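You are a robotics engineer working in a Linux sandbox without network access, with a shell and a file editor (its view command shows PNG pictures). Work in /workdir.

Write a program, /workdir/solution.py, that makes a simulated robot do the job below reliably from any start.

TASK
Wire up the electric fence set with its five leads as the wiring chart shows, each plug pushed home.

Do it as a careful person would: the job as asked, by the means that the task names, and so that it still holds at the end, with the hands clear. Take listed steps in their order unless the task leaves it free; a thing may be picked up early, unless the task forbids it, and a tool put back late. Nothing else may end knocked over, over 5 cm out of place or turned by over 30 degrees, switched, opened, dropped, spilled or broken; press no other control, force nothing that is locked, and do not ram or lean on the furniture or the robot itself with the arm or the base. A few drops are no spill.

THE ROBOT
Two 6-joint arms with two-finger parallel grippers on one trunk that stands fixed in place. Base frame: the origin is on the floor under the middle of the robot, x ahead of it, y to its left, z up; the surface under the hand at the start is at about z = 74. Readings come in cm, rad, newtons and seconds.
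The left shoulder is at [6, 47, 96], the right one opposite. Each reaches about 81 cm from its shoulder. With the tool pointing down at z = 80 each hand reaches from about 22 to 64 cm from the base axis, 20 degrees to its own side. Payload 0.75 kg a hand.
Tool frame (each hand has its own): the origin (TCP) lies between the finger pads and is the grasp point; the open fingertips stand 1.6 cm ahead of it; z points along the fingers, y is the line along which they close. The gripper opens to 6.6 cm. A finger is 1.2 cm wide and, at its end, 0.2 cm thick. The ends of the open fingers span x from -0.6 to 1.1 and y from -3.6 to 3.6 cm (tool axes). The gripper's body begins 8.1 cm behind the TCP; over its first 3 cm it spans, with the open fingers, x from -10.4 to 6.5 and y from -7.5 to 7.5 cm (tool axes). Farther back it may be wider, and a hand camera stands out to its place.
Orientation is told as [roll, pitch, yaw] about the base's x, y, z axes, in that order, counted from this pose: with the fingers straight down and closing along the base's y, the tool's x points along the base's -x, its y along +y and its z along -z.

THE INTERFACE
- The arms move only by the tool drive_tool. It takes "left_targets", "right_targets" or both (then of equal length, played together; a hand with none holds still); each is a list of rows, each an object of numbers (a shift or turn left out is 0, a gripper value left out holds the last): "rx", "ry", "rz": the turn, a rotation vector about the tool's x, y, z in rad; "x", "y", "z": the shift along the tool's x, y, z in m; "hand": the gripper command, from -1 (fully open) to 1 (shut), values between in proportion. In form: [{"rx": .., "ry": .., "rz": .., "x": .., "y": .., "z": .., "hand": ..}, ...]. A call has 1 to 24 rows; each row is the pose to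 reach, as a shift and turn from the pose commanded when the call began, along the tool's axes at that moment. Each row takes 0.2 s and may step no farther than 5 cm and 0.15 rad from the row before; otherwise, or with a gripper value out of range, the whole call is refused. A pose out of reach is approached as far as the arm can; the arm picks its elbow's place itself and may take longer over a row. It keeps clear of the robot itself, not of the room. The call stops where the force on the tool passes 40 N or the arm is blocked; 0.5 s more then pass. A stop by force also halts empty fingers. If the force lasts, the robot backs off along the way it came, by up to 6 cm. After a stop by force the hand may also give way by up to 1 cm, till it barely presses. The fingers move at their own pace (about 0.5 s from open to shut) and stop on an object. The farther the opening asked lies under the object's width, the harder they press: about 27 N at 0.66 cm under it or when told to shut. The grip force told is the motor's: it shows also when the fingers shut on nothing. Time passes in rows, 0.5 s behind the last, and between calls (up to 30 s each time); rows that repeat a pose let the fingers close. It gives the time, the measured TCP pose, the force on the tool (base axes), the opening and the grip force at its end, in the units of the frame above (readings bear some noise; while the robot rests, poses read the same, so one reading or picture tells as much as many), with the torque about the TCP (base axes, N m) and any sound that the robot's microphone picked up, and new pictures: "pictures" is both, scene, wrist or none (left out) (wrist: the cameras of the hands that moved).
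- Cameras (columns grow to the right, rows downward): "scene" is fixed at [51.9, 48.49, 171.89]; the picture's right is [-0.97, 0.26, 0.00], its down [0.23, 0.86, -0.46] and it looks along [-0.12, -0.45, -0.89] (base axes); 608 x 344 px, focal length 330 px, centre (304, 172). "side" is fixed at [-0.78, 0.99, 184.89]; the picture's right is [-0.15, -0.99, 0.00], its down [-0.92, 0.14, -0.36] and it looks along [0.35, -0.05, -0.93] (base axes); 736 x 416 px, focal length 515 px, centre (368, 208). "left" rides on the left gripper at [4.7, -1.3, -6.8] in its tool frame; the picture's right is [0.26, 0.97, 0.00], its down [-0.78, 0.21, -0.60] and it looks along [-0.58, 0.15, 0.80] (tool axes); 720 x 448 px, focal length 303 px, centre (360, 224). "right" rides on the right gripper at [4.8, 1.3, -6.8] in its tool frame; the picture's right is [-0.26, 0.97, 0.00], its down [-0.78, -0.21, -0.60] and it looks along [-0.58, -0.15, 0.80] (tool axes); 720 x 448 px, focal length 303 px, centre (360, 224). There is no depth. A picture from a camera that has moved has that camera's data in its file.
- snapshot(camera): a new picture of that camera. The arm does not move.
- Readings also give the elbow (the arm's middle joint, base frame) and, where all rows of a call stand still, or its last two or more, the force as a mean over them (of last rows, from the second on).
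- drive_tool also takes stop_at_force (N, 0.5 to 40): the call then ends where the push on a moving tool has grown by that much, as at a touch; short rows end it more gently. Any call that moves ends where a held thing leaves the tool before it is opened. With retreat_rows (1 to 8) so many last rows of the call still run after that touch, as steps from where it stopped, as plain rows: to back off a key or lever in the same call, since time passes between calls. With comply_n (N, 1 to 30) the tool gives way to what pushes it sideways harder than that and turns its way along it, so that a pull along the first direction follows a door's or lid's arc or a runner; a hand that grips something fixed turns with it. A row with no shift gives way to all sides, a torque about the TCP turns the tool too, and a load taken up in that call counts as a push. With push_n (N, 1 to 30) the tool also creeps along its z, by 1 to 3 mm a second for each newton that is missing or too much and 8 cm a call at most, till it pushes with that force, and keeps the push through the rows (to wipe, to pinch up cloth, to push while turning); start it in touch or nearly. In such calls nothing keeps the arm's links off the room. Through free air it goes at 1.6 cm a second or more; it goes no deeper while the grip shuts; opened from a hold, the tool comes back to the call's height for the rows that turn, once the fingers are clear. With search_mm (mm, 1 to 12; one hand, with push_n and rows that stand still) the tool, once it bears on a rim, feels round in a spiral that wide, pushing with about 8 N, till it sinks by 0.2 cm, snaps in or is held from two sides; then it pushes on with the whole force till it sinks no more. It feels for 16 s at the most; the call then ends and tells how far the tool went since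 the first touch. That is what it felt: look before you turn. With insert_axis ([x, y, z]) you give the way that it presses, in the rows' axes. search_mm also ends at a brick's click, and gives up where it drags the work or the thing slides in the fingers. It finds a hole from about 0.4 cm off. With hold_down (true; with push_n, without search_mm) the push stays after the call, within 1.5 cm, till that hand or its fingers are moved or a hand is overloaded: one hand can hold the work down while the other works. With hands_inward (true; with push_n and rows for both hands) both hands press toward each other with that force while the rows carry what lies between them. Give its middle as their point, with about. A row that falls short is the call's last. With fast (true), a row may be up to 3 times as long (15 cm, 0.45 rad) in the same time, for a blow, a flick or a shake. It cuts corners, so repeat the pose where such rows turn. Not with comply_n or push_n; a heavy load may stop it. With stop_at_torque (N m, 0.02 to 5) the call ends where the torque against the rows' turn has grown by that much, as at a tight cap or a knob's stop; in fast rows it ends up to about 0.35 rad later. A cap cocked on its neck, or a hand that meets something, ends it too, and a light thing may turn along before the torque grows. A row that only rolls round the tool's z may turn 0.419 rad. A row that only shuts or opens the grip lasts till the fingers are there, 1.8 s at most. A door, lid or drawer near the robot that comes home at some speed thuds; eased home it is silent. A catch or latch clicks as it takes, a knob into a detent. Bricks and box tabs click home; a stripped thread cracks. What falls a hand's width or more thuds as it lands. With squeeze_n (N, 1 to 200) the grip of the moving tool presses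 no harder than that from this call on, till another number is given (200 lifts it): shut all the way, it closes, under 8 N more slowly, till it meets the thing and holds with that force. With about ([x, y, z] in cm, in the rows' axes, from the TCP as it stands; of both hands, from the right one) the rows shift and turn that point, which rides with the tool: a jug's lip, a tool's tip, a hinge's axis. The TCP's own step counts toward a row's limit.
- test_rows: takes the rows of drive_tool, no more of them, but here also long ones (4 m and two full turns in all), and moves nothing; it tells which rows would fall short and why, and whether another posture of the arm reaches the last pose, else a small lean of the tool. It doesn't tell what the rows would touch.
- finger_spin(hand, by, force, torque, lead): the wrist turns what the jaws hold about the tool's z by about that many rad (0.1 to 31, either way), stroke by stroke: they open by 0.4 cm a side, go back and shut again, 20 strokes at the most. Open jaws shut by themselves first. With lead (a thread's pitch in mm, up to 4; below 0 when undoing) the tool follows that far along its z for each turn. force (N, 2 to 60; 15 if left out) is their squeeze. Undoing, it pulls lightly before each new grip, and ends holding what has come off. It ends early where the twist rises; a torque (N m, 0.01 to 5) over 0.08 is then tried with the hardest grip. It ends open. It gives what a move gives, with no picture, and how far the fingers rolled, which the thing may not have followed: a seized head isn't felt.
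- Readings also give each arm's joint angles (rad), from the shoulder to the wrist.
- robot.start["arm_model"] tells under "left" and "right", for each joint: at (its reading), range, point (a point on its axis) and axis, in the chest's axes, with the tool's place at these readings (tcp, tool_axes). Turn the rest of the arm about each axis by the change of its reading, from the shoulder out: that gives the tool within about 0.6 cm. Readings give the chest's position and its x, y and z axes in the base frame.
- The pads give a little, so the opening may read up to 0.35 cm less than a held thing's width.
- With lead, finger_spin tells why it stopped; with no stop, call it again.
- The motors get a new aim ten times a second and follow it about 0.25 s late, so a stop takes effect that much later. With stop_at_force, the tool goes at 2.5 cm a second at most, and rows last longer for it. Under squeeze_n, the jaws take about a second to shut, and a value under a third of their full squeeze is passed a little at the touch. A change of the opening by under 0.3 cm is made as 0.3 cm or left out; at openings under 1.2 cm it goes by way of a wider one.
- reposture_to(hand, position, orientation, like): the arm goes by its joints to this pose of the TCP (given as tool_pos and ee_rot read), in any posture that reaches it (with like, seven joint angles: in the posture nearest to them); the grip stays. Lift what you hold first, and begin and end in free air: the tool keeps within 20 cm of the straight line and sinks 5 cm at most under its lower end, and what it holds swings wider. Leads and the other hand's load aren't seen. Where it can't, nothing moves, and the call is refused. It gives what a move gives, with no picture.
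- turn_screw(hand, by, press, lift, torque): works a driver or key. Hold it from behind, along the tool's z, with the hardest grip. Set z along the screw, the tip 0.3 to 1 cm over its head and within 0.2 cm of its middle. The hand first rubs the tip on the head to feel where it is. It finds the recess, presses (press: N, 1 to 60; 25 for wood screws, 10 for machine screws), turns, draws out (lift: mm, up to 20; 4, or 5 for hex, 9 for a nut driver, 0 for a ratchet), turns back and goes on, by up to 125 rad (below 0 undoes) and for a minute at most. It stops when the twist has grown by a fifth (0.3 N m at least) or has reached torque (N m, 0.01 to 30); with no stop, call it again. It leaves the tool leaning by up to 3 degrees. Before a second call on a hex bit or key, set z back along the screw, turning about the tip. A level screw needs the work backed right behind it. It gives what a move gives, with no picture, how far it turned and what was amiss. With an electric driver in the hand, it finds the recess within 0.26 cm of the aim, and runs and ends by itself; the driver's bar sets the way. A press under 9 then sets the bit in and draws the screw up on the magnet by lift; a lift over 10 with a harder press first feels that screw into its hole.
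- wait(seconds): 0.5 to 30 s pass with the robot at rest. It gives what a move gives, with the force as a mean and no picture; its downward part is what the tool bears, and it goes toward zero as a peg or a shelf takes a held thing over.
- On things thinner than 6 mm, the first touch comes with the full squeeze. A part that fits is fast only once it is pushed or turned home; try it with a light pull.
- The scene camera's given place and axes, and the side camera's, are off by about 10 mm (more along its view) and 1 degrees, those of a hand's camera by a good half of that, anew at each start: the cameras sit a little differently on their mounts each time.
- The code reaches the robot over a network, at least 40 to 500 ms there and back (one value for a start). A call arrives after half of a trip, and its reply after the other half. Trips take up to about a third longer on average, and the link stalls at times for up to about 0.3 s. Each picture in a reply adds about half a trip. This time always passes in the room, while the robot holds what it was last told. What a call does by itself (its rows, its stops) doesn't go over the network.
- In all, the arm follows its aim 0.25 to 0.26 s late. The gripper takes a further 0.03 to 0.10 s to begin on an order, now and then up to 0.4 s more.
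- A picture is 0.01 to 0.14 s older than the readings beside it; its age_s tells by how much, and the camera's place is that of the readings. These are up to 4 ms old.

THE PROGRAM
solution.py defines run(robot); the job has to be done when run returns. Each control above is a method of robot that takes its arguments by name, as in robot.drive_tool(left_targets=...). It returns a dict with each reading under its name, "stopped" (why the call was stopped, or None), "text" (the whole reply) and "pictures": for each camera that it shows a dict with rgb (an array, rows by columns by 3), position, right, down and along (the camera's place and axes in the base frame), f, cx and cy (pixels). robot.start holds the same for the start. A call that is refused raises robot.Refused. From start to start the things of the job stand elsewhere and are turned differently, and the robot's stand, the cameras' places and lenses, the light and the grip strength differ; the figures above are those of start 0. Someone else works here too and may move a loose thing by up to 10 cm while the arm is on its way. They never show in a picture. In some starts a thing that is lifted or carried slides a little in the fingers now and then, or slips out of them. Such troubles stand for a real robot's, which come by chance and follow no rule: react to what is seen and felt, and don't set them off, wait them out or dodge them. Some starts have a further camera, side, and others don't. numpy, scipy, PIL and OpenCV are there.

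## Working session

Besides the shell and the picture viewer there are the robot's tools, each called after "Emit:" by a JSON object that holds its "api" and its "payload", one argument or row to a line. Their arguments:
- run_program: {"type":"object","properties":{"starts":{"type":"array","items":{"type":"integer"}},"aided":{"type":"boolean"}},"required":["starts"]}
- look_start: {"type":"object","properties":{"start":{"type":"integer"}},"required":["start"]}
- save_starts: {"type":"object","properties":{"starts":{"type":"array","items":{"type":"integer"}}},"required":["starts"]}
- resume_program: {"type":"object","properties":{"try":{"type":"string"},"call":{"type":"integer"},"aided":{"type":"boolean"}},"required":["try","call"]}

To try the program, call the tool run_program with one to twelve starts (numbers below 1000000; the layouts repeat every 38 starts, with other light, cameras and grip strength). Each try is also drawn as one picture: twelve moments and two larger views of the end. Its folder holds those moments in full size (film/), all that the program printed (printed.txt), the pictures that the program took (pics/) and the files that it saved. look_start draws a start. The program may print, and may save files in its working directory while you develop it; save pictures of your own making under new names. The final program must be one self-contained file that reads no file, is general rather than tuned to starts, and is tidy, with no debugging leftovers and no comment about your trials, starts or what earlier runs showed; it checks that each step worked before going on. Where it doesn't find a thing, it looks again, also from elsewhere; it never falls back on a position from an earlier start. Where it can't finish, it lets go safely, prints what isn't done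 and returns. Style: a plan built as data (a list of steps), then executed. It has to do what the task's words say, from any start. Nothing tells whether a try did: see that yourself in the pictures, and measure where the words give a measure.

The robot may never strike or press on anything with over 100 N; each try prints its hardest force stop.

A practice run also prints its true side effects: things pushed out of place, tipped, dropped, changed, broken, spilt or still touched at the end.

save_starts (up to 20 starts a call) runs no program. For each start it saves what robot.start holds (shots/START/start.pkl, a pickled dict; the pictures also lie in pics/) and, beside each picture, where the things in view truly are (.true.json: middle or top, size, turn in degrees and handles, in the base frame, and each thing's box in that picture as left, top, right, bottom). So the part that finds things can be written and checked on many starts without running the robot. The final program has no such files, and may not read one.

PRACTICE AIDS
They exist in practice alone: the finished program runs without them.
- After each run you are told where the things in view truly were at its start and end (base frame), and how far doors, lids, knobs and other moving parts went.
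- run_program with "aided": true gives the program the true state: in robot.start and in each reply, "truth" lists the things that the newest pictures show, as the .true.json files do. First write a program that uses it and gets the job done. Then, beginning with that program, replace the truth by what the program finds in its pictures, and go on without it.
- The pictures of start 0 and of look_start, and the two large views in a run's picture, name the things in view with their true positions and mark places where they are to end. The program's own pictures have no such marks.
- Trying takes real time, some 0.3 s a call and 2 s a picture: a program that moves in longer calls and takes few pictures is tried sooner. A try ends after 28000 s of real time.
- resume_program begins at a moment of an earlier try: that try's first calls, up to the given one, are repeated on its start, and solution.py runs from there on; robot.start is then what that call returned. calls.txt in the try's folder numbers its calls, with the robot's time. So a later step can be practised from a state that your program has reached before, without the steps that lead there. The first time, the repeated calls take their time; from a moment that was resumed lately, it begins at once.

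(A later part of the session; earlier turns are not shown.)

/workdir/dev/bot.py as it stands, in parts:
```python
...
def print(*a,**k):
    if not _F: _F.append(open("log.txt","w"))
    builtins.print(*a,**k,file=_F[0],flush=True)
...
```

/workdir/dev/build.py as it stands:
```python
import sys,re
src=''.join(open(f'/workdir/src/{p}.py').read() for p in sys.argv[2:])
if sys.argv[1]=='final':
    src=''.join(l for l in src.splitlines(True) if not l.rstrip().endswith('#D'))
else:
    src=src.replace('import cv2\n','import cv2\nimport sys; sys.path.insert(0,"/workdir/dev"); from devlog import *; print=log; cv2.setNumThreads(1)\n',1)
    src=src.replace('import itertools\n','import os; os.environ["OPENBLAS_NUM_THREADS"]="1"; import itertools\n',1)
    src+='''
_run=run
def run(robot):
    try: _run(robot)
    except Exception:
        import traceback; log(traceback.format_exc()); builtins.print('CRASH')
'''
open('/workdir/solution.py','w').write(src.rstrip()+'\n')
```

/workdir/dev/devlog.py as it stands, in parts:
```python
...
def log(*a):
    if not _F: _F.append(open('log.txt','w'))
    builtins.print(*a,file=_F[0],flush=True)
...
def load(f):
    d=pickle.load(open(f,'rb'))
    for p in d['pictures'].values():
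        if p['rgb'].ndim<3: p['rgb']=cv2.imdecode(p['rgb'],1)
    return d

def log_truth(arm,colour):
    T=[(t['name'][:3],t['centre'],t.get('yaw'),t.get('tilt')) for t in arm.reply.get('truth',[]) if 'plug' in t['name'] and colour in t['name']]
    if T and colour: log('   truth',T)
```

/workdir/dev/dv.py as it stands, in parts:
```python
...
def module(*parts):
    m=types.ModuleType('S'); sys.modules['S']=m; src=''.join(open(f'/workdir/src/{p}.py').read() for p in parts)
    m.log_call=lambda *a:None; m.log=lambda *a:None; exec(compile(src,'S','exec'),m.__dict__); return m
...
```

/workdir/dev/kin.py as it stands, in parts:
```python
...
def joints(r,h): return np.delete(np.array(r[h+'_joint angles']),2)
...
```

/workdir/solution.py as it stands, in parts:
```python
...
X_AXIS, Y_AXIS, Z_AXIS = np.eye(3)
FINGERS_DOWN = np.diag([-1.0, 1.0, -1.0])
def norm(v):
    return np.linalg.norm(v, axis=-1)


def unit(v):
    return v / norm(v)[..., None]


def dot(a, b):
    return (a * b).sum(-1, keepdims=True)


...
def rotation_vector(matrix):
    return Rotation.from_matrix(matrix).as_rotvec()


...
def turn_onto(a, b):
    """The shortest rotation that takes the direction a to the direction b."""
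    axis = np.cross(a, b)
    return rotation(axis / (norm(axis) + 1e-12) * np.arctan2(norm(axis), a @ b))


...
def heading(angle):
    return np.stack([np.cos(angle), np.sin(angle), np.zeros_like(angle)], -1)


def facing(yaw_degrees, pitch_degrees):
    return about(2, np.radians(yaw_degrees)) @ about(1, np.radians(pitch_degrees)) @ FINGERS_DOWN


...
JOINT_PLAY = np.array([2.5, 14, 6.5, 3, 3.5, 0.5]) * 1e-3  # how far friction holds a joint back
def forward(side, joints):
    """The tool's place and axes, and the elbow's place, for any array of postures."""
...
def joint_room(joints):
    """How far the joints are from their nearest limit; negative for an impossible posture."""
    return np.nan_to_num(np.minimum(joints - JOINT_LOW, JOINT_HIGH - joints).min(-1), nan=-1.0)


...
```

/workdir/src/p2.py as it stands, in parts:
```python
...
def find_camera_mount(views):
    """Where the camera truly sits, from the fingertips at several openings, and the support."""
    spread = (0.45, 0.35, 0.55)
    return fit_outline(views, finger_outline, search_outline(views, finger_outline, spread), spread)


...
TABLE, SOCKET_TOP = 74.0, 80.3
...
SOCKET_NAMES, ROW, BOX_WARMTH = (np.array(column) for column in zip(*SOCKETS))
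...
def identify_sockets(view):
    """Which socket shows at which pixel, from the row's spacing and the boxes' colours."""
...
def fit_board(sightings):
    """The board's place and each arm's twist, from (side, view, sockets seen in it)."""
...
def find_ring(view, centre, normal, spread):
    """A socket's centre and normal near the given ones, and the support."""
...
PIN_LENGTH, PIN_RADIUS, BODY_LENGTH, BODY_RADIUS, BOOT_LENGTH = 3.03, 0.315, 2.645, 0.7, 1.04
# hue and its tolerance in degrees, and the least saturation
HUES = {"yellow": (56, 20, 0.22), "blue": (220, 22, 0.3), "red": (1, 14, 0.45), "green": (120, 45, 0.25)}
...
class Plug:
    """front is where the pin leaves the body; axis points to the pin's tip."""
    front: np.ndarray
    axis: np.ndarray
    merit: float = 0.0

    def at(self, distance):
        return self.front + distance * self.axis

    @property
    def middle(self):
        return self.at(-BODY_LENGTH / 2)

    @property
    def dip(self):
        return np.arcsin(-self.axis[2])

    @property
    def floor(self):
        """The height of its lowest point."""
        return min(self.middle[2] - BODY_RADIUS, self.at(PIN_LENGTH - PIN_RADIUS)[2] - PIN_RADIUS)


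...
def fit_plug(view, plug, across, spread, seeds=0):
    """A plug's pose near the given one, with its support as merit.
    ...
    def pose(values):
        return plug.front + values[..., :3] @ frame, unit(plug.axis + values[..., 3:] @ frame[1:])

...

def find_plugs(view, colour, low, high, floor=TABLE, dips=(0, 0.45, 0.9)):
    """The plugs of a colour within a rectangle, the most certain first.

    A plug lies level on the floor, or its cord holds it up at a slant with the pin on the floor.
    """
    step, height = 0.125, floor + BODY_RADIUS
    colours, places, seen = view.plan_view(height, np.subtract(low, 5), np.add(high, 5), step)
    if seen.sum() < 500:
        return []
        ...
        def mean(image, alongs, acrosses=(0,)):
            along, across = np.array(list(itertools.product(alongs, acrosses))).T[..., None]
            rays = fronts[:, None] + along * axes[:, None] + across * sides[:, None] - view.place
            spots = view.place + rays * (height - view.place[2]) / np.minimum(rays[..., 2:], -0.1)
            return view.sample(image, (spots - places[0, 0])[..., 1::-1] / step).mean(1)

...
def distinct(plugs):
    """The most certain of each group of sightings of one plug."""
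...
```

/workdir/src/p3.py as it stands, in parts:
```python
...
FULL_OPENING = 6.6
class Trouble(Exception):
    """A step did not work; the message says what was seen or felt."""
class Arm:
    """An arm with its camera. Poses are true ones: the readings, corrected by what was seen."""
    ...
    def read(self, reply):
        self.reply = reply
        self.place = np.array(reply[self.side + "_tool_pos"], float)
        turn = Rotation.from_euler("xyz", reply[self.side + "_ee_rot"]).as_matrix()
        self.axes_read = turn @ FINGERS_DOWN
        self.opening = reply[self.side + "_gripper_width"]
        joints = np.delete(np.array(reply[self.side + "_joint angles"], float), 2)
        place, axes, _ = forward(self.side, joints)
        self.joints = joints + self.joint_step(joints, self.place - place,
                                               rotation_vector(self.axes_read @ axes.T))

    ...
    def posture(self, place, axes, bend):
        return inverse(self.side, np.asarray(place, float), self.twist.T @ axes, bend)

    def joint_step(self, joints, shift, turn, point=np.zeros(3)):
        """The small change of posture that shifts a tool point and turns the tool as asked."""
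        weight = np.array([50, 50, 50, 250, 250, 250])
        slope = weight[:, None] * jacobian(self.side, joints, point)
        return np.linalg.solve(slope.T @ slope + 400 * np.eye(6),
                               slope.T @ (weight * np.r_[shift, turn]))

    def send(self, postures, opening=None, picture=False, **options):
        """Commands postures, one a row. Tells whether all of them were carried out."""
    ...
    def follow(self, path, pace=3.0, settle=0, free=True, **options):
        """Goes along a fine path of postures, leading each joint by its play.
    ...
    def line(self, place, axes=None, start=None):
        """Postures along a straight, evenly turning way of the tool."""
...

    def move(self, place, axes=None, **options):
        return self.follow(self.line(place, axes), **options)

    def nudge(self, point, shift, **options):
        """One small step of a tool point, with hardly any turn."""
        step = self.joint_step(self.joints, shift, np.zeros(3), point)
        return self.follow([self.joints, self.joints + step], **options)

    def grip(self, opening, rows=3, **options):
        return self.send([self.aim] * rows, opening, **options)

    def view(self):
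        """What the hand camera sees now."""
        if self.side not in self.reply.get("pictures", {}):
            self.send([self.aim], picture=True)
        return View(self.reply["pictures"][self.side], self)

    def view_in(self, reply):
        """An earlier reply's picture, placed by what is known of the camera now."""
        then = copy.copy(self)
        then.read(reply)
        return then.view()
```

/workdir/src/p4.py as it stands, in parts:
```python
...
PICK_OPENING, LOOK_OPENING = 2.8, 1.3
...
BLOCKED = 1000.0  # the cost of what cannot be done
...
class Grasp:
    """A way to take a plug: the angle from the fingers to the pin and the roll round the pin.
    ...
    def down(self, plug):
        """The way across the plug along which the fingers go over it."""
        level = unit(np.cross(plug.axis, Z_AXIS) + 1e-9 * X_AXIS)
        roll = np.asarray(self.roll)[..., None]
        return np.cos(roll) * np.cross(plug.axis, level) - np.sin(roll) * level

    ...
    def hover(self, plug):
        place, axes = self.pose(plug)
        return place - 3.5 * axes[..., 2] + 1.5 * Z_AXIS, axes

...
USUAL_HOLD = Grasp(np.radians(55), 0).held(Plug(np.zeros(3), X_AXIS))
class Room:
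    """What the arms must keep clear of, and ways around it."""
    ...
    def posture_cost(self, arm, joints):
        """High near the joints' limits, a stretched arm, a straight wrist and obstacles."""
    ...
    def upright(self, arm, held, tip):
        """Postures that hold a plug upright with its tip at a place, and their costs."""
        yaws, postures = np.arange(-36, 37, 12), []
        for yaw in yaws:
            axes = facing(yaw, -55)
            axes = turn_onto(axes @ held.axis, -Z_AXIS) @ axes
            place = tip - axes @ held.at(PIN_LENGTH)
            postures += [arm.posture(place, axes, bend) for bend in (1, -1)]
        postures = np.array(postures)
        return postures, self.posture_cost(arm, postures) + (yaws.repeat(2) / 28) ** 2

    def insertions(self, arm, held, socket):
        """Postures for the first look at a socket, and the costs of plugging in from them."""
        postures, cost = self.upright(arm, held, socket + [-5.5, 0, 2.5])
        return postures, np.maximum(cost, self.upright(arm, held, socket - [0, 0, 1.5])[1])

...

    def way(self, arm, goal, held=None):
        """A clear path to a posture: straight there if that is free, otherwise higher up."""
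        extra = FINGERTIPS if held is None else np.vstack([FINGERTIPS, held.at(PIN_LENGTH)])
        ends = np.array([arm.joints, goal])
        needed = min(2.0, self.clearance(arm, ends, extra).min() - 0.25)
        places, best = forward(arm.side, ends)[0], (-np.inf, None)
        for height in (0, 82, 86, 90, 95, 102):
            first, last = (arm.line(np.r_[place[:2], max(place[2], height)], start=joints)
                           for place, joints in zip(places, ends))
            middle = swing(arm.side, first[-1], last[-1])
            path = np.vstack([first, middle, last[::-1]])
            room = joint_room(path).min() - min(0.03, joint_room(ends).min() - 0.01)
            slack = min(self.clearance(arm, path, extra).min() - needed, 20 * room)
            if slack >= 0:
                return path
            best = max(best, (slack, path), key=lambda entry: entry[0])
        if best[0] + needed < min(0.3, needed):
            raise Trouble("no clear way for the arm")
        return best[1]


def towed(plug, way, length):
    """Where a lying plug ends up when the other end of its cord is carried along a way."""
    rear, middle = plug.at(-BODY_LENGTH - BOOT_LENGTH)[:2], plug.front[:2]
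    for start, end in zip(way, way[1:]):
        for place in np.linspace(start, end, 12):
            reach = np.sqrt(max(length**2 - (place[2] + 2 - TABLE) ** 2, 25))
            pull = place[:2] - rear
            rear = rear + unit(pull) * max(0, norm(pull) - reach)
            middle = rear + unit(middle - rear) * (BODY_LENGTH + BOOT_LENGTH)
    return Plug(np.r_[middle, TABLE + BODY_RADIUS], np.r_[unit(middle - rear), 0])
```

```bash
cd /workdir && python - <<'E'
s=open('src/p3.py').read()
s=s.replace('''    def move(self, place, axes=None, **options):
        return self.follow(self.line(place, axes), **options)
''','''    def move(self, place, axes=None, within=np.inf, **options):
        """Goes straight to a pose, and makes up for it if it ends farther off than within."""
        for _ in range(3):
            if not self.follow(self.line(place, axes), **options):
                return False
            if norm(self.place - place) < within:
                break
        return True
''')
s=s.replace('''    def grip(self, opening, rows=3, **options):
        return self.send([self.aim] * rows, opening, **options)
''','''    def grip(self, opening, rows=3, **options):
        """Sets the fingers; a stop by force halts them, so the order may have to be repeated."""
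        return any(self.send([self.aim] * rows, opening, **options) for _ in range(3))

    def relax(self):
        """Takes the command back to where the arm is, so that it presses on nothing."""
        self.send([self.joints])

    def push_down(self, force, rows):
        """Pushes straight down with a force. Tells whether something snapped."""
        self.send([self.aim] * rows, push_n=force, comply_n=1, insert_axis=(-self.axes[2]).tolist())
        downward = self.joint_step(self.joints, -Z_AXIS, np.zeros(3))
        self.aim = self.joints + JOINT_PLAY * np.clip(downward / 0.01, -1, 1)
        return "snap" in self.reply["text"]
''')
s=s.replace('''        self.opening = reply[self.side + "_gripper_width"]
''','''        self.opening = reply[self.side + "_gripper_width"]
        self.force = np.array(reply[self.side + "_wrist_force"], float)
''')
s=s.replace('''    @property
    def bend(self):
        return 1 if self.joints[4] >= 0 else -1
''','''    @property
    def holds_plug(self):
        return 1.05 < self.opening < 1.5 and self.reply[self.side + "_finger_force"] > 5
''')
open('src/p3.py','w').write(s)

s=open('src/p4.py').read()
s=s.replace('''    def way(self, arm, goal, held=None):
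        """A clear path to a posture: straight there if that is free, otherwise higher up."""
''','''    def way(self, arm, goal, held=None, tether=None):
        """A clear path to a posture: straight there if that is free, otherwise higher up.

        tether is the place at which the held plug's cord is fast, and the cord's length.
        """
''')
s=s.replace('''            if slack >= 0:
                return path
''','''            if tether is not None:
                place, axes, _ = forward(arm.side, path)
                span = norm(place + arm.twist.dot(axes @ held.rear[:, None])[..., 0].T - tether[0])
                slack = min(slack, max(tether[1], span[0], span[-1]) + 0.3 - span.max())
            if slack >= 0:
                return path
''').replace("arm.twist.dot(axes @ held.rear[:, None])[..., 0].T","arm.twist @ axes @ held.rear")
s=s.replace("plug.at(-BODY_LENGTH - BOOT_LENGTH)[:2]","plug.rear[:2]")
open('src/p4.py','w').write(s)
s=open('src/p2.py').read()
s=s.replace('''    @property
    def dip(self):''','''    @property
    def rear(self):
        return self.at(-BODY_LENGTH - BOOT_LENGTH)

    @property
    def tip(self):
        return self.at(PIN_LENGTH)

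    @property
    def dip(self):''')
open('src/p2.py','w').write(s)
E
sed -i 's/held\.at(PIN_LENGTH)/held.tip/g' src/p4.py
cat > src/p5.py <<'E'
# -------------------------------------------------------------------------------------- the job


@dataclass
class Lead:
    colour: str
    sockets: tuple
    cord: float  # how far the cord reaches between the boots
    sides: tuple  # the arms that may serve it


# The wiring chart.
LEADS = [
    Lead("yellow", ("PAINEL SOL", "REGULADOR SOL"), 26.0, ("left",)),
    Lead("blue", ("BATERIA 12 V", "REGULADOR BAT"), 26.0, ("left",)),
    Lead("black", ("REGULADOR CARGA", "ELETRIFICADOR 12 V"), 19.0, ("right", "left")),
    Lead("red", ("ELETRIFICADOR CERCA", "TESTE CERCA"), 26.0, ("right",)),
    Lead("green", ("ELETRIFICADOR TERRA", "TESTE TERRA"), 26.0, ("right",)),
]
OUTWARD = {"left": 1, "right": -1}
CERTAIN = 0.36  # the merit from which a sighting counts as a plug
DETOUR = 6.0    # the cost of laying a plug down elsewhere before it is taken to its socket
CAMERA, SIGHT = np.array([4.7, 0, -6.8]), np.array([-0.28, 0, 0.96])  # a free line of sight (tool axes)


class Job:
    def __init__(self, robot):
        self.arms = {side: Arm(robot, side) for side in OUTWARD}
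        self.room = Room()
        self.loose = {lead.colour: [] for lead in LEADS}
        self.seated = set()  # the names of the sockets that are done
        self.tether = None

    def socket(self, name):
        return self.room.sockets[list(SOCKET_NAMES).index(name)]

    def open_sockets(self, lead):
        return [name for name in lead.sockets if name not in self.seated]

    def anchor(self, lead):
        """Where the cord leaves the lead's seated plug, if there is one."""
        return next((Plug(self.socket(name), -Z_AXIS).rear for name in lead.sockets
                     if name in self.seated), None)

    # moving

    @staticmethod
    def check(arm, done):
        if not done:
            raise Trouble(f"the {arm.side} arm stopped: {arm.reply['stopped'] or 'out of reach'}")

    def travel(self, arm, goal, held=None, **options):
        if joint_room(goal) < 0:
            raise Trouble(f"the {arm.side} arm does not reach there")
        path = self.room.way(arm, goal, held, None if held is None else self.tether)
        self.check(arm, arm.follow(path, 3.5 if held is None else 2.0, **options))

    def park(self, side):
        arm = self.arms[side]
        goal = arm.posture([34, 50 * OUTWARD[side], 104], FINGERS_DOWN, 1)
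        if abs(goal - arm.joints).max() > 0.15:
            self.travel(arm, goal)

    def take_arm(self, side):
        """One arm works at a time, the other waits at its own end of the table."""
        self.park("left" if side == "right" else "right")
        return self.arms[side]

    def look_at(self, arm, target, distance=38, opening=LOOK_OPENING):
        """A view of a place, taken from as near above it as the arm gets."""
        out = OUTWARD[arm.side]
        for aside, pitch in itertools.product(range(0, 40, 4), (4, -6, 12, -15, 20)):
            axes = facing(-15 * out, pitch)
            place = target + out * aside * Y_AXIS - axes @ (CAMERA + distance * SIGHT)
            goal = arm.posture(place, axes, 1)
            if place[0] > 24 and self.room.posture_cost(arm, goal) < 1:
                self.travel(arm, goal, opening=opening, settle=1, picture=True)
                return arm.view()
        raise Trouble("no place to look from")

    # finding things

    def calibrate(self, arm, y):
        """Finds where the hand's camera sits on its mount."""
        for x in (30, 34, 27):
            wide = self.look_at(arm, np.array([x, y, TABLE]), opening=FULL_OPENING)
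            arm.grip(LOOK_OPENING, 4, picture=True)
            shift, support = find_camera_mount([wide, arm.view()])
            log("mount", arm.side, shift, "%.2f" % support)  #D
            if support > 0.45:
                arm.mount = arm.mount + shift
                return
        raise Trouble(f"the {arm.side} camera does not show the fingertips")

    def survey(self):
        """Finds the board, how each camera is turned, and the loose plugs."""
        sightings, replies = [], []
        for side, y, nearest in (("right", -30, 6), ("left", 16, 3)):
            arm = self.take_arm(side) if side == "left" else self.arms[side]
            self.calibrate(arm, y)
            replies.append((side, arm.reply))
            own = []
            for x, aside in ((40, 0), (49, 0), (58, 0), (53, 10), (45, -10), (56, -8)):
                view = self.look_at(arm, np.array([x, y + aside, TABLE]))
                replies.append((side, arm.reply))
                if len(seen := identify_sockets(view)) >= 4:
                    own.append((side, view, seen))
                if len(own) >= 2:
                    break
            if not own:
                raise Trouble(f"the {side} camera finds no sockets")
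            self.room = Room(fit_board(sightings + own)[0])
            view = self.look_at(arm, self.room.sockets[nearest], 17)
            if len(seen := identify_sockets(view)) >= 4:
                own.append((side, view, seen))
            sightings += own
        board, twists = fit_board(sightings)
        log("board", board, {h: np.degrees(rotation_vector(t)) for h, t in twists.items()}, [(h[0], list(s)) for h, _, s in sightings])  #D
        self.room = Room(board)
        for side, twist in twists.items():
            self.arms[side].twist = twist
        views = [self.arms[side].view_in(reply) for side, reply in replies]
        for lead in LEADS:
            self.loose[lead.colour] = distinct(
                [plug for view in views for plug in self.plugs_in(view, lead, dips=(0,))])[:2]
            log("loose", lead.colour, [(p.middle, round(p.merit, 2)) for p in self.loose[lead.colour]])  #D

    def plugs_in(self, view, lead, **options):
        x, y, anchor = self.room.sockets[:, 0].mean(), self.room.sockets[:, 1], self.anchor(lead)
        plugs = find_plugs(view, lead.colour, (x - 33, y[-1] - 30), (x - 2.5, y[0] + 30), **options)
        return [plug for plug in plugs if plug.merit > CERTAIN
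                and (anchor is None or 5 < norm(plug.middle - anchor) < lead.cord + 7)]

    def find_loose(self, arm, lead):
        """Looks for the lead's loose plugs: where they should be first, then all around."""
        wanted = len(self.open_sockets(lead))
        x, y, _ = np.mean([self.socket(name) for name in lead.sockets], 0)
        known = [plug.middle for plug in self.loose[lead.colour]]
        spots = [np.mean(known, 0)] * bool(known) + known * (len(known) > 1)
        spots += [np.array([x - back, y + aside, TABLE]) for aside in (0, 14, -14) for back in (14, 24, 6)]
        found = []
        for spot in spots:
            view = self.look_at(arm, spot)
            found = distinct(found + self.plugs_in(view, lead, dips=DIPS if wanted == 1 else (0,)))
            if len(found) >= wanted:
                break
        if not found:
            raise Trouble(f"no loose {lead.colour} plug is in sight")
        if wanted == 1:
            closer = self.plugs_in(self.look_at(arm, found[0].middle, 22), lead)
            found = closer or found
        self.loose[lead.colour] = found[:wanted]
        log("found", lead.colour, [(p.middle, p.axis, round(p.merit, 2)) for p in found], "expected", known); log_truth(arm, lead.colour)  #D
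        return found[:wanted]

    def refind(self, arm, lead, plug, within):
        """The plug as the camera shows it from close by."""
        view, middle = arm.view(), plug.middle
        plugs = find_plugs(view, lead.colour, middle[:2] - within, middle[:2] + within, plug.floor)
        starts = [seen for seen in plugs if seen.merit > 0.3][:1] + [plug]
        across = arm.axes[:, 1]
        seen = max((fit_plug(view, start, across, (0.4, 0.3, 0.5, 0.1, 0.12), 1) for start in starts),
                   key=lambda seen: seen.merit)
        log("   refind", seen.middle, seen.axis, "moved", seen.middle - middle, "%.2f" % seen.merit, len(starts))  #D
        if seen.merit < (0.3 if len(starts) > 1 else 0.42):
            raise Trouble(f"the {lead.colour} plug is no longer where it lay")
        return seen

    # choosing

    def choose_grasp(self, arm, plug, socket, anchor=None):
        """The best grasp, and whether it serves for plugging in or only for moving the plug."""
        direct, detour = self.room.grasp(arm, plug, socket), self.room.grasp(arm, plug)
        detour.cost += DETOUR + self.room.insertions(arm, USUAL_HOLD, socket)[1].min()
        return (direct, True) if direct.cost <= detour.cost else (detour, False)

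    def choose_first(self, lead, plugs):
        """The arm, plug, socket and way that leave the other plug lying well for its turn."""
        options = []
        for side, plug, names in itertools.product(lead.sides, plugs, itertools.permutations(lead.sockets)):
            arm, (first, second) = self.arms[side], map(self.socket, names)
            cost = self.choose_grasp(arm, plug, first)[0].cost
            other = next((one for one in plugs if one is not plug), None)
            if other is None:
                options.append((cost, side, plug, names[0], None, None))
                continue
            if (plug.front[1] - other.front[1]) * (first[1] - second[1]) < 0:
                continue
            self.room.taken.append(first)
            away = np.sign(first[1] - other.front[1])
            for back, beyond in ((6, 0), (12, 0), (12, 4), (18, 2), (18, 6)):
                via = first + [-back, away * beyond, 2.5]
                if self.room.upright(arm, USUAL_HOLD, via)[1].min() > 10:
                    continue
                after = towed(other, [plug.middle + 5 * Z_AXIS, via + 5 * Z_AXIS, first + 5 * Z_AXIS], lead.cord - 2)
                later = min(DETOUR, self.room.grasp(self.arms[lead.sides[0]], after, second).cost)
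                options.append((cost + later + 0.02 * (back + beyond), side, plug, names[0], via, after))
            self.room.taken.pop()
        if not options or min(option[0] for option in options) >= BLOCKED:
            raise Trouble(f"no arm gets at a {lead.colour} plug")
        return min(options, key=lambda option: option[0])[1:]

    def choose_spot(self, arm, lead, held, socket):
        """A free place on the table from which the held plug can be taken to the socket."""
        plug, anchor = Plug(arm.place + arm.axes @ held.front, arm.axes @ held.axis), self.anchor(lead)
        cords = [np.linspace(plugs[0].front, plugs[-1].front, 12) for colour, plugs in self.loose.items()
                 if plugs and colour != lead.colour]
        others = np.vstack(cords + [np.zeros((1, 3))])
        centre = plug.front if anchor is None else anchor
        grasp, options = Grasp(np.arctan2(held.axis[0], held.axis[2]), 0), []
        for back, aside, turn in itertools.product(range(10, 25, 3), range(-15, 16, 5), (-110, -90, -70, 70, 90, 110)):
            spot = Plug(np.array([socket[0] - back, centre[1] + aside, TABLE + BODY_RADIUS]),
                        heading(np.radians(turn)))
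            if anchor is not None and norm(spot.rear - anchor) > lead.cord - 3:
                continue
            crowding = max(0, 4 - norm(others - spot.middle).min())
            options.append((0.08 * norm(spot.front - plug.front) + norm(spot.axis - plug.axis) + crowding, spot))
        best = (BLOCKED, None, None)
        for cost, spot in sorted(options, key=lambda option: option[0])[:60]:
            if cost < best[0]:
                goals = arm.posture(*grasp.hover(spot), np.array([1, -1]))
                costs = self.room.posture_cost(arm, goals) + np.nan_to_num(0.3 * abs(goals - arm.joints).sum(1))
                cost += costs.min() + self.room.grasp(arm, spot, socket).cost
                best = min(best, (cost, spot, goals[costs.argmin()]), key=lambda option: option[0])
        if best[1] is None:
            raise Trouble(f"no room to lay the {lead.colour} plug down")
        log("spot", best[1].front, best[1].axis, "cost %.1f" % best[0])  #D
        return best[1:]

    # handling a plug

    def approach(self, arm, lead, plug, socket):
        """Hovers over a plug till it has been seen from where its best grasp begins."""
        for _ in range(4):
            grasp, direct = self.choose_grasp(arm, plug, socket)
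            log("grasp", np.degrees([grasp.angle, grasp.roll]), grasp.bend, "cost %.1f" % grasp.cost, "direct" if direct else "DETOUR")  #D
            if grasp.cost >= BLOCKED:
                raise Trouble(f"the {lead.colour} plug lies out of the gripper's way")
            goal = arm.posture(*grasp.hover(plug), grasp.bend)
            self.travel(arm, goal, opening=PICK_OPENING, settle=1, picture=True)
            before, plug = plug, self.refind(arm, lead, plug, 6)
            if norm(plug.middle - before.middle) < 2 and plug.axis @ before.axis > 0.98:
                break
        return plug, grasp, direct

    def pick(self, arm, lead, plug, grasp):
        """Takes a plug from close by and lifts it a little. Gives the plug in the tool's frame."""
        for _ in range(3):
            place, axes = grasp.pose(plug)
            self.check(arm, arm.move(place - 1.7 * grasp.down(plug), axes, pace=1.5, settle=1, picture=True))
            plug = self.refind(arm, lead, plug, 2)
            (place, axes), down = grasp.pose(plug), grasp.down(plug)
            if norm(np.cross(place - arm.place, down)) < 0.6 and axes[:, 1] @ arm.axes[:, 1] > 0.99:
                break
        self.check(arm, arm.move(place - 0.55 * down, axes, pace=0.6))
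        for _ in range(6):
            miss = place - arm.place
            if miss @ down < 0.06 or arm.force[2] > 10:
                break
            self.check(arm, arm.nudge(np.zeros(3), min(miss @ down, 0.2) * down + 0.5 * (miss - (miss @ down) * down)))
        log("   at grasp, miss along %.2f across %.2f up %.2f" % ((arm.place - place) @ plug.axis, (arm.place - place) @ axes[:, 1], (place - arm.place) @ down), "Fz", arm.force[2])  #D
        arm.relax()
        arm.grip(0, 4)
        if not arm.holds_plug:
            raise Trouble(f"the fingers did not close on the {lead.colour} plug alone")
        self.check(arm, arm.move(arm.place + 3.5 * Z_AXIS, pace=1.0, settle=1, picture=True))
        return self.see_held(arm, grasp.held(plug), (0.3, 0.3, 0.08, 0.15, 0.03))

    @staticmethod
    def see_held(arm, held, spread):
        """The held plug in the tool's frame, as the camera shows it."""
        view, place, axes = arm.view(), arm.place, arm.axes
        guess = Plug(place + axes @ held.front, axes @ held.axis)
        seen = fit_plug(view, guess, np.cross(axes[:, 1], guess.axis), spread, 2)
        held = Plug((seen.front - place) @ axes, seen.axis @ axes, seen.merit)
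        log("   held", held.front, "s %.2f n %.2f angle %.1f skew %.1f" % (held.front @ held.axis, np.cross(held.front, held.axis)[1], np.degrees(np.arctan2(held.axis[0], held.axis[2])), np.degrees(held.axis[1])), "tip", held.tip, "%.2f" % held.merit)  #D
        return held

    def lay_down(self, arm, lead, held, socket):
        """Carries the held plug to a good spot on the table and lets go of it there."""
        spot, goal = self.choose_spot(arm, lead, held, socket)
        self.travel(arm, goal, held)
        axes = turn_onto(arm.axes @ held.axis, spot.axis) @ arm.axes
        place = spot.front - axes @ held.front
        self.check(arm, arm.move(place + 0.6 * Z_AXIS, axes, 0.4, pace=1.0))
        for _ in range(8):
            if arm.place[2] < place[2] - 0.3 or arm.force[2] > 9:
                break
            self.check(arm, arm.nudge(np.zeros(3), -0.2 * Z_AXIS))
        arm.relax()
        arm.grip(PICK_OPENING)
        self.check(arm, arm.move(arm.place + 4 * Z_AXIS, within=1.5, pace=1.5))
        return spot

    def carry(self, arm, held, socket, via):
        """Stands the held plug upright and brings it in front of the socket."""
        goals, costs = self.room.insertions(arm, held, socket)
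        costs = costs + 0.25 * np.nan_to_num(abs(goals - arm.joints)[:, 3:].sum(1))
        best = costs.argmin()
        if costs[best] >= BLOCKED:
            raise Trouble("the plug cannot be held upright over its socket")
        if via is not None:
            stops, costs = self.room.upright(arm, held, via)
            costs = costs + np.nan_to_num(abs(stops - goals[best])[:, 3:].sum(1))
            if costs.min() < BLOCKED:
                self.travel(arm, stops[costs.argmin()], held)
        self.travel(arm, goals[best], held)

    def bring_tip(self, arm, held, place, upright=False, **options):
        axes = turn_onto(arm.axes @ held.axis, -Z_AXIS) @ arm.axes if upright else arm.axes
        self.check(arm, arm.move(place - axes @ held.tip, axes, pace=1.0, **options))

    def see_ring(self, arm, centre, spread):
        """The socket near centre. The arm's twist is set so that the socket's top is level."""
        found, normal, support = find_ring(arm.view(), centre, Z_AXIS, spread)
        log("   ring", found, "moved", found - centre, "tilt", np.degrees(normal[:2]), "%.2f" % support)  #D
        if support < 0.2 or norm(found - centre) > 2.2:
            raise Trouble("the socket does not show")
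        level = turn_onto(normal, Z_AXIS)
        arm.twist = level @ arm.twist
        return arm.place + level @ (found - arm.place)

    def enter(self, arm, held, socket):
        """Lines the pin up with the hole and lowers it in. Gives the held plug and the hole."""
        back = unit(arm.axes[:, 2] * [1, 1, 0])
        aside = np.cross(Z_AXIS, back) * -OUTWARD[arm.side]
        self.bring_tip(arm, held, socket - 5 * back + 1.8 * aside + 2 * Z_AXIS, settle=1, picture=True)
        held = self.see_held(arm, held, (0.3, 0.3, 0.05, 0.15, 0.02))
        hole = self.see_ring(arm, socket, (0.7, 0.7, 0.5))
        for attempt in range(4):
            self.bring_tip(arm, held, hole - 1.6 * back + 1.3 * aside + 0.9 * Z_AXIS, True, settle=1, picture=True)
            held = self.see_held(arm, held, (0.08, 0.08, 0.04, 0.06, 0.02) if attempt == 0 else (0.2, 0.2, 0.04, 0.15, 0.02))
            hole = self.see_ring(arm, hole, (0.2, 0.2, 0.2))
            aim = hole - (0.05, 0.16, -0.06, 0.05)[attempt] * back

            def miss():
                return aim - arm.place - arm.axes @ held.tip

            self.bring_tip(arm, held, aim + 0.6 * Z_AXIS, True)
            self.check(arm, arm.nudge(held.tip, miss() + 0.45 * Z_AXIS, settle=1, picture=True))
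            self.see_held(arm, held, (0.05, 0.05, 0.03, 0.03, 0.02))  #D
            seen, _, support = find_ring(arm.view(), hole, Z_AXIS, (0.08, 0.08, 0.08))
            log("   last look", seen - hole, "%.2f" % support)  #D
            if support > 0.2:
                aim, hole = aim + seen - hole, seen
            for _ in range(6):
                if norm(miss()[:2]) < 0.05:
                    break
                self.check(arm, arm.nudge(held.tip, 0.8 * miss() * [1, 1, 0] - 0.03 * Z_AXIS))
                log("   miss", miss() * 10)  #D
            held_back = 0.0
            while miss()[2] < 0.6 and held_back < 0.45:
                depth = miss()[2]
                self.check(arm, arm.nudge(held.tip, (0.8 if depth < 0.1 else 0) * miss() * [1, 1, 0] - 0.15 * Z_AXIS))
                held_back = max(0, held_back + 0.12 - (miss()[2] - depth))
                log("   miss", miss() * 10, "held back %.2f" % held_back)  #D
            log("   entry", attempt, "depth %.2f" % miss()[2])  #D
            arm.view()  #D
            if miss()[2] > 0.35:
                return held, hole
            self.check(arm, arm.move(arm.place + 1.2 * Z_AXIS, within=0.6, pace=0.6))
        raise Trouble("the pin does not find the hole")

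    def press(self, arm, held, hole):
        """Pushes the entered plug down till it snaps home."""
        home = False
        for force in (18, 24, 28):
            home = arm.push_down(force, 15)
            log("   push", force, "front over hole", (arm.place + arm.axes @ held.front - hole) * 10, home)  #D
            if home:
                break
        arm.push_down(1, 8)
        arm.view()  #D
        return home

    def release(self, arm):
        arm.grip(2.6)
        self.check(arm, arm.move(arm.place - 1.5 * arm.axes[:, 2] + 0.6 * Z_AXIS, within=0.7, pace=0.7))
        self.check(arm, arm.move(arm.place - 5 * arm.axes[:, 2], pace=1.5, picture=True))

    def plug_in(self, lead):
        """One try at getting one more plug of the lead home."""
        arm, anchor = self.take_arm(lead.sides[0]), self.anchor(lead)
        self.tether = None if anchor is None else (anchor, lead.cord)
        plugs = self.find_loose(arm, lead)
        if anchor is None:
            side, plug, name, via, after = self.choose_first(lead, plugs)
        else:
            plug, name, via, after = plugs[0], self.open_sockets(lead)[0], None, None
            side = min(lead.sides, key=lambda side: self.choose_grasp(self.arms[side], plug, self.socket(name))[0].cost)
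        arm, socket = self.take_arm(side), self.socket(name)
        log("plug in", lead.colour, name, side, plug.middle, "via", via, "after", after and (after.middle, after.axis))  #D
        for _ in range(3):
            plug, grasp, direct = self.approach(arm, lead, plug, socket)
            held = self.pick(arm, lead, plug, grasp)
            if direct:
                break
            plug = self.lay_down(arm, lead, held, socket)
        else:
            raise Trouble(f"the {lead.colour} plug does not come to lie well")
        self.carry(arm, held, socket, via)
        twist = arm.twist
        try:
            home = self.press(arm, *self.enter(arm, held, socket))
            self.release(arm)
        finally:
            arm.twist = twist
        log_truth(arm, lead.colour)  #D
        self.seated.add(name)
        self.room.taken.append(socket)
        self.loose[lead.colour] = [after] if after else []
        print(f"{lead.colour} plug in {name}: {'home' if home else 'NOT home'}")


def run(robot):
    job = Job(robot)
    job.survey()
    order = sorted(LEADS, key=lambda lead: (lead.colour == "black", -np.mean([p.front[0] for p in job.loose[lead.colour]] or [0])))
    for lead in order:
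        for attempt in range(4):
            if job.open_sockets(lead):
                try:
                    job.plug_in(lead)
                except Trouble as trouble:
                    print("TROUBLE", trouble)
                    for arm in job.arms.values():
                        if arm.holds_plug:
                            arm.move(np.r_[arm.place[0] - 6, arm.place[1], arm.place[2] + 1])
                        if arm.place[2] < 95:
                            arm.grip(PICK_OPENING)
                            arm.move(arm.place + 4 * Z_AXIS)
    for side in OUTWARD:
        job.park(side)
E
sed -i 's/floor=TABLE, dips=(0, 0.45, 0.9))/floor=TABLE, dips=DIPS)/; s/^# hue and its tolerance/DIPS = (0, 0.45, 0.9)  # the slants at which a loose plug is looked for\n# hue and its tolerance/' src/p2.py
python dev/build.py dev p1 p2 p3 p4 p5 && python -m pyflakes solution.py 2>/dev/null | grep -v "may be undefined" | head
cd dev; python - <<'E'
from dv import *
S=module('p1','p2','p3','p4','p5'); np.set_printoptions(precision=2,suppress=True)
d=pickle.load(open('/workdir/shots/0/start.pkl','rb')); job=S.Job(types.SimpleNamespace(start=d)); print(S.USUAL_HOLD)
class Stop(Exception): pass
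def travel(arm,goal,**k):
    p,a,_=S.forward(arm.side,goal); print('  ',arm.side,p,goal); raise Stop
job.travel=travel
for sx in (50,60):
  job.room=S.Room((sx,27.5,0))
  for side,y,k in(('right',-30,6),('left',16,3)):
    for t,dist in [((x,y,74),38) for x in(22,30,40,49,58)]+[(job.room.sockets[k],17),((sx-8,-8,75),22)]:
        try: print(t,dist,end=''); job.look_at(job.arms[side],np.array(t),dist)
        except Stop: pass
        except S.Trouble as e: print(e)
arm=job.arms['right']; g=arm.posture([40,-20,85],S.FINGERS_DOWN,1); print(len(job.room.way(arm,g,S.USUAL_HOLD,(np.array([50,-20,84]),26))))
E
```

```text
Plug(front=array([1.06, 0.  , 2.  ]), axis=array([0.82, 0.  , 0.57]), merit=0.0)
(22, -30, 74) 38   right [ 26.41 -28.82 103.92] [ 0.64 -0.07  1.76  0.13  1.77  0.38]
(30, -30, 74) 38   right [ 26.28 -31.   104.02] [ 0.65 -0.29  1.94  0.03  1.55  0.38]
(40, -30, 74) 38   right [ 36.28 -31.   104.02] [ 0.48 -0.01  1.65  0.01  1.57  0.22]
(49, -30, 74) 38   right [ 45.28 -31.   104.02] [0.38 0.27 1.28 0.01 1.66 0.12]
(58, -30, 74) 38   right [ 54.28 -31.   104.02] [0.32 0.67 0.62 0.   1.92 0.06]
[ 50.  -20.   80.3] 17   right [ 47.56 -20.65  89.48] [ 0.6   0.39  1.61 -0.11  0.89  0.4 ]
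(42, -8, 75) 22   right [41.56 -8.12 89.39] [0.82 0.72 1.02 0.04 1.46 0.55]
(22, 16, 74) 38   left [ 26.41  14.82 103.92] [0.9  0.26 1.34 0.21 1.82 0.66]
(30, 16, 74) 38   left [ 26.28  17.   104.02] [0.95 0.04 1.58 0.04 1.57 0.69]
(40, 16, 74) 38   left [ 36.28  17.   104.02] [0.77 0.27 1.28 0.03 1.66 0.51]
(49, 16, 74) 38   left [ 45.28  17.   104.02] [0.64 0.57 0.79 0.03 1.84 0.39]
(58, 16, 74) 38   left [ 49.3   18.33 102.9 ] [ 0.6   0.52  0.92 -0.03  1.6   0.33]
[50.   1.  80.3] 17   left [47.56  1.65 89.48] [ 0.88  0.9   0.71 -0.15  1.32  0.64]
(42, -8, 75) 22   left [37.06 -6.68 88.45] [ 1.11  1.    0.55 -0.2   1.42  0.86]
(22, -30, 74) 38   right [ 26.41 -28.82 103.92] [ 0.64 -0.07  1.76  0.13  1.77  0.38]
(30, -30, 74) 38   right [ 26.28 -31.   104.02] [ 0.65 -0.29  1.94  0.03  1.55  0.38]
(40, -30, 74) 38   right [ 36.28 -31.   104.02] [ 0.48 -0.01  1.65  0.01  1.57  0.22]
(49, -30, 74) 38   right [ 45.28 -31.   104.02] [0.38 0.27 1.28 0.01 1.66 0.12]
(58, -30, 74) 38   right [ 54.28 -31.   104.02] [0.32 0.67 0.62 0.   1.92 0.06]
[ 60.  -20.   80.3] 17   right [ 57.56 -20.65  89.48] [ 0.49  0.68  1.11 -0.07  1.09  0.25]
(52, -8, 75) 22   right [49.15 -8.76 89.09] [ 0.74  0.82  0.86 -0.05  1.37  0.49]
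(22, 16, 74) 38   left [ 26.41  14.82 103.92] [0.9  0.26 1.34 0.21 1.82 0.66]
(30, 16, 74) 38   left [ 26.28  17.   104.02] [0.95 0.04 1.58 0.04 1.57 0.69]
(40, 16, 74) 38   left [ 36.28  17.   104.02] [0.77 0.27 1.28 0.03 1.66 0.51]
(49, 16, 74) 38   left [ 45.28  17.   104.02] [0.64 0.57 0.79 0.03 1.84 0.39]
(58, 16, 74) 38   left [ 49.3   18.33 102.9 ] [ 0.6   0.52  0.92 -0.03  1.6   0.33]
[60.   1.  80.3] 17   left [57.56 13.65 89.48] [ 0.6   0.86  0.79 -0.09  1.25  0.36]
(52, -8, 75) 22   left [47.06  1.32 88.45] [ 0.89  0.9   0.74 -0.16  1.29  0.65]
31
```

Emit:
{"api": "run_program", "payload": {
  "starts": [0,2],
  "aided": true
}}

```text
start 0: the program ran to its end; ended at 1203 s after 816 calls; force stops 0; side effects: none; picture: runs/022_start0/film.png
truly, at the start (base frame, cm): yellow lead middle [39.0, 19.0, 74.3]; yellow jack plug middle [41.3, 36.5, 74.7], turned 172.0 degrees; yellow jack plug middle [36.7, 1.5, 74.7], turned 172.0 degrees; blue lead middle [43.2, 21.0, 74.3]; blue jack plug middle [45.6, 38.7, 74.7], turned 174.0 degrees; blue jack plug middle [42.0, 3.4, 74.7], turned 174.0 degrees; black lead middle [29.2, -7.1, 74.3]; black jack plug middle [29.1, 7.1, 74.7], turned -180.0 degrees; black jack plug middle [29.3, -21.3, 74.7], turned -180.0 degrees; red lead middle [25.7, -21.3, 74.3]; red jack plug middle [22.8, -3.8, 74.7], turned -171.0 degrees; red jack plug middle [28.6, -38.7, 74.7], turned -171.0 degrees; green lead middle [42.4, -37.1, 74.3]; green jack plug middle [42.1, -19.4, 74.7], turned -179.0 degrees; green jack plug middle [42.7, -54.8, 74.7], turned -179.0 degrees; wiring chart middle [75.1, -20.2, 87.4], turned -91.0 degrees
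truly, at the end (base frame, cm): yellow lead middle [46.1, 15.1, 80.9]; yellow jack plug middle [33.1, 21.5, 74.7], turned -106.0 degrees; yellow jack plug middle [50.0, 6.2, 80.5], turned 95.0 degrees; blue lead middle [52.9, 8.7, 88.8]; blue jack plug middle [50.0, 17.0, 80.5], turned -78.0 degrees; black lead middle [52.0, -8.6, 88.3]; black jack plug middle [50.0, -4.2, 80.5], turned -82.0 degrees; black jack plug middle [50.0, -13.3, 80.5], turned 112.0 degrees; red lead middle [49.2, -28.3, 81.6]; red jack plug middle [50.0, -20.0, 80.5], turned -105.0 degrees; red jack plug middle [37.8, -34.2, 74.7], turned 98.0 degrees; green lead middle [45.8, -34.1, 80.2]; green jack plug middle [32.4, -28.0, 74.7], turned -108.0 degrees; green jack plug middle [50.0, -42.5, 80.5], turned 101.0 degrees

start 2: the program ran to its end; ended at 1322 s after 904 calls; force stops 1, the hardest at 40 N; side effects: none; picture: runs/022_start2/film.png
truly, at the start (base frame, cm): yellow lead middle [39.6, 14.6, 74.3]; yellow jack plug middle [41.6, 32.2, 74.7], turned 174.0 degrees; yellow jack plug middle [37.7, -3.0, 74.7], turned 174.0 degrees; blue lead middle [32.7, 16.7, 74.3]; blue jack plug middle [31.5, 34.3, 74.7], turned -176.0 degrees; blue jack plug middle [33.9, -1.0, 74.7], turned -176.0 degrees; black lead middle [25.4, -16.5, 74.3]; black jack plug middle [22.8, -2.6, 74.7], turned -169.0 degrees; black jack plug middle [28.1, -30.5, 74.7], turned -169.0 degrees; red lead middle [29.0, -31.9, 74.3]; red jack plug middle [30.9, -14.3, 74.7], turned 174.0 degrees; red jack plug middle [27.1, -49.5, 74.7], turned 174.0 degrees; green lead middle [42.4, -23.1, 74.3]; green jack plug middle [42.4, -5.5, 74.7], turned -180.0 degrees; green jack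 plug middle [42.4, -40.8, 74.7], turned -180.0 degrees
truly, at the end (base frame, cm): yellow lead middle [45.9, 19.0, 80.6]; yellow jack plug middle [50.0, 27.5, 80.5], turned -112.0 degrees; yellow jack plug middle [35.9, 7.4, 74.7], turned 146.0 degrees; blue lead middle [45.2, 9.6, 80.4]; blue jack plug middle [50.0, 17.0, 80.5], turned -103.0 degrees; blue jack plug middle [33.0, 2.1, 74.7], turned 120.0 degrees; black lead middle [45.1, -14.2, 79.7]; black jack plug middle [37.1, -14.9, 74.7], turned -134.0 degrees; black jack plug middle [50.0, -13.3, 80.5], turned 91.0 degrees; red lead middle [57.9, -23.6, 82.8]; red jack plug middle [50.0, -20.0, 80.5], turned -81.0 degrees; red jack plug middle [58.4, -33.7, 74.7], turned 148.0 degrees; green lead middle [57.0, -33.9, 80.6]; green jack plug middle [61.6, -19.3, 74.7], turned 175.0 degrees; green jack plug middle [50.0, -42.5, 80.5], turned 83.0 degrees
```

```bash
cd /workdir; cat > dev/sum.sh <<'E'
#!/bin/bash
# short summary of a run's log
for d in "$@"; do echo "== $d"; awk '/^  \[[0-9]+\]/{n=$1} /TROUBLE|^plug in|plug in [A-Z]|entry|^board|^spot|DETOUR|CRASH|Error/{print n, $0}' $d/log.txt | sed 's/via .*//; s/\[(.r., .*//' | cut -c1-140; done
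E
chmod +x dev/sum.sh; dev/sum.sh runs/022_start0
```

```text
== runs/022_start0
[12] board [50.16 27.38 -0.  ] {'left': array([ 0.99,  0.75, -1.62]), 'right': array([ 0.81,  0.22, -2.9 ])} 
[13] plug in blue BATERIA 12 V left [45.74 37.83 74.42] 
[13] grasp [90.  0.] 1 cost 6.0 DETOUR
[21] spot [40.14 43.69 74.7 ] [0. 1. 0.] cost 2.0
[54]    entry 0 depth 0.21
[71]    entry 1 depth 0.80
[79] blue plug in BATERIA 12 V: home
[81] plug in blue REGULADOR BAT left [39.85 -4.49 74.33] 
[81] grasp [75.  6.] 1 cost 10.7 DETOUR
[93] spot [34.1   1.88 74.7 ] [-0.34 -0.94  0.  ] cost 3.3
[106] grasp [90.  0.] 1 cost 6.0 DETOUR
[132]    entry 0 depth 0.12
[150]    entry 1 depth 0.77
[160] blue plug in REGULADOR BAT: home
[162] plug in green TESTE TERRA right [ 42.68 -53.59  74.7 ] 
[187]    entry 0 depth 0.67
[197] green plug in TESTE TERRA: home
[199] plug in green ELETRIFICADOR TERRA right [ 39.78 -23.95  74.21] 
[199] grasp [90.  0.] 1 cost 6.0 DETOUR
[207] spot [ 34.04 -27.62  74.7 ] [-0.34  0.94  0.  ] cost 2.0
[218] grasp [90.  0.] 1 cost 6.0 DETOUR
[227] spot [ 34.04 -27.62  74.7 ] [-0.34  0.94  0.  ] cost 2.3
[239] grasp [90.  0.] 1 cost 6.0 DETOUR
[248] spot [ 34.04 -27.62  74.7 ] [-0.34  0.94  0.  ] cost 2.3
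[259] TROUBLE the green plug does not come to lie well
[263] plug in green ELETRIFICADOR TERRA right [ 34.68 -27.86  74.17] 
[263] grasp [90.  0.] 1 cost 6.0 DETOUR
[271] spot [ 34.04 -27.62  74.7 ] [-0.34  0.94  0.  ] cost 2.3
[282] grasp [90.  0.] 1 cost 6.0 DETOUR
[291] spot [ 34.04 -27.62  74.7 ] [-0.34  0.94  0.  ] cost 2.3
[302] grasp [90.  0.] 1 cost 6.0 DETOUR
[311] spot [ 34.04 -27.62  74.7 ] [-0.34  0.94  0.  ] cost 2.2
[322] TROUBLE the green plug does not come to lie well
[326] plug in green ELETRIFICADOR TERRA right [ 34.81 -27.84  74.21] 
[326] grasp [90.  0.] 1 cost 6.0 DETOUR
[334] spot [ 34.04 -27.62  74.7 ] [-0.34  0.94  0.  ] cost 2.2
[346] grasp [90.  0.] 1 cost 6.0 DETOUR
[354] spot [ 34.04 -27.62  74.7 ] [-0.34  0.94  0.  ] cost 2.2
[364] grasp [90.  0.] 1 cost 6.0 DETOUR
[372] spot [ 34.04 -27.62  74.7 ] [-0.34  0.94  0.  ] cost 2.3
[381] TROUBLE the green plug does not come to lie well
[385] plug in yellow REGULADOR SOL left [38.25  2.04 74.51] 
[409]    entry 0 depth 0.20
[425]    entry 1 depth 0.28
[441]    entry 2 depth 0.68
[451] yellow plug in REGULADOR SOL: home
[453] plug in yellow PAINEL SOL left [38.46 27.98 74.38] 
[453] grasp [90.  0.] 1 cost 6.0 DETOUR
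[461] spot [34.16 21.08 74.7 ] [-0.34  0.94  0.  ] cost 2.5
[473] grasp [90.  0.] 1 cost 6.0 DETOUR
[482] spot [34.16 21.08 74.7 ] [-0.34  0.94  0.  ] cost 2.5
[494] grasp [90.  0.] 1 cost 6.0 DETOUR
[505] spot [34.16 21.08 74.7 ] [-0.34  0.94  0.  ] cost 2.7
[515] TROUBLE the yellow plug does not come to lie well
[519] plug in yellow PAINEL SOL left [33.96 20.48 74.43] 
[519] grasp [90.  0.] 1 cost 6.0 DETOUR
[525] spot [34.16 21.08 74.7 ] [-0.34  0.94  0.  ] cost 3.0
[537] grasp [90.  0.] 1 cost 6.0 DETOUR
[545] spot [34.16 21.08 74.7 ] [-0.34  0.94  0.  ] cost 2.8
[556] grasp [90.  0.] 1 cost 6.0 DETOUR
[565] spot [34.16 21.08 74.7 ] [-0.34  0.94  0.  ] cost 2.5
[575] TROUBLE the yellow plug does not come to lie well
[579] plug in yellow PAINEL SOL left [34.21 20.83 74.28] 
[579] grasp [90.  0.] 1 cost 6.0 DETOUR
[587] spot [34.16 21.08 74.7 ] [-0.34  0.94  0.  ] cost 2.5
[598] grasp [90.  0.] 1 cost 6.0 DETOUR
[609] spot [34.16 21.08 74.7 ] [-0.34  0.94  0.  ] cost 2.6
[619] grasp [90.  0.] 1 cost 6.0 DETOUR
[627] spot [34.16 21.08 74.7 ] [-0.34  0.94  0.  ] cost 2.7
[638] TROUBLE the yellow plug does not come to lie well
[642] plug in red TESTE CERCA right [ 28.69 -37.38  74.5 ] 
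[652] TROUBLE the right arm stopped: out of reach
[656] plug in red TESTE CERCA right [ 29.25 -42.93  74.58] 
[665] TROUBLE the right arm stopped: out of reach
[669] plug in red ELETRIFICADOR CERCA right [ 28.8  -14.64  74.39] 
[698]    entry 0 depth 0.64
[706] red plug in ELETRIFICADOR CERCA: home
[708] plug in red TESTE CERCA right [ 38.96 -34.28  74.24] 
[708] grasp [90.  0.] 1 cost 6.0 DETOUR
[711] TROUBLE the red plug is no longer where it lay
[714] plug in black REGULADOR CARGA right [29.56  5.69 74.5 ] 
[743]    entry 0 depth 0.24
[756]    entry 1 depth -0.09
[771]    entry 2 depth 0.68
[781] black plug in REGULADOR CARGA: home
[783] plug in black ELETRIFICADOR 12 V right [ 41.29 -18.21  75.14] 
[805]    entry 0 depth 0.67
[815] black plug in ELETRIFICADOR 12 V: home
```

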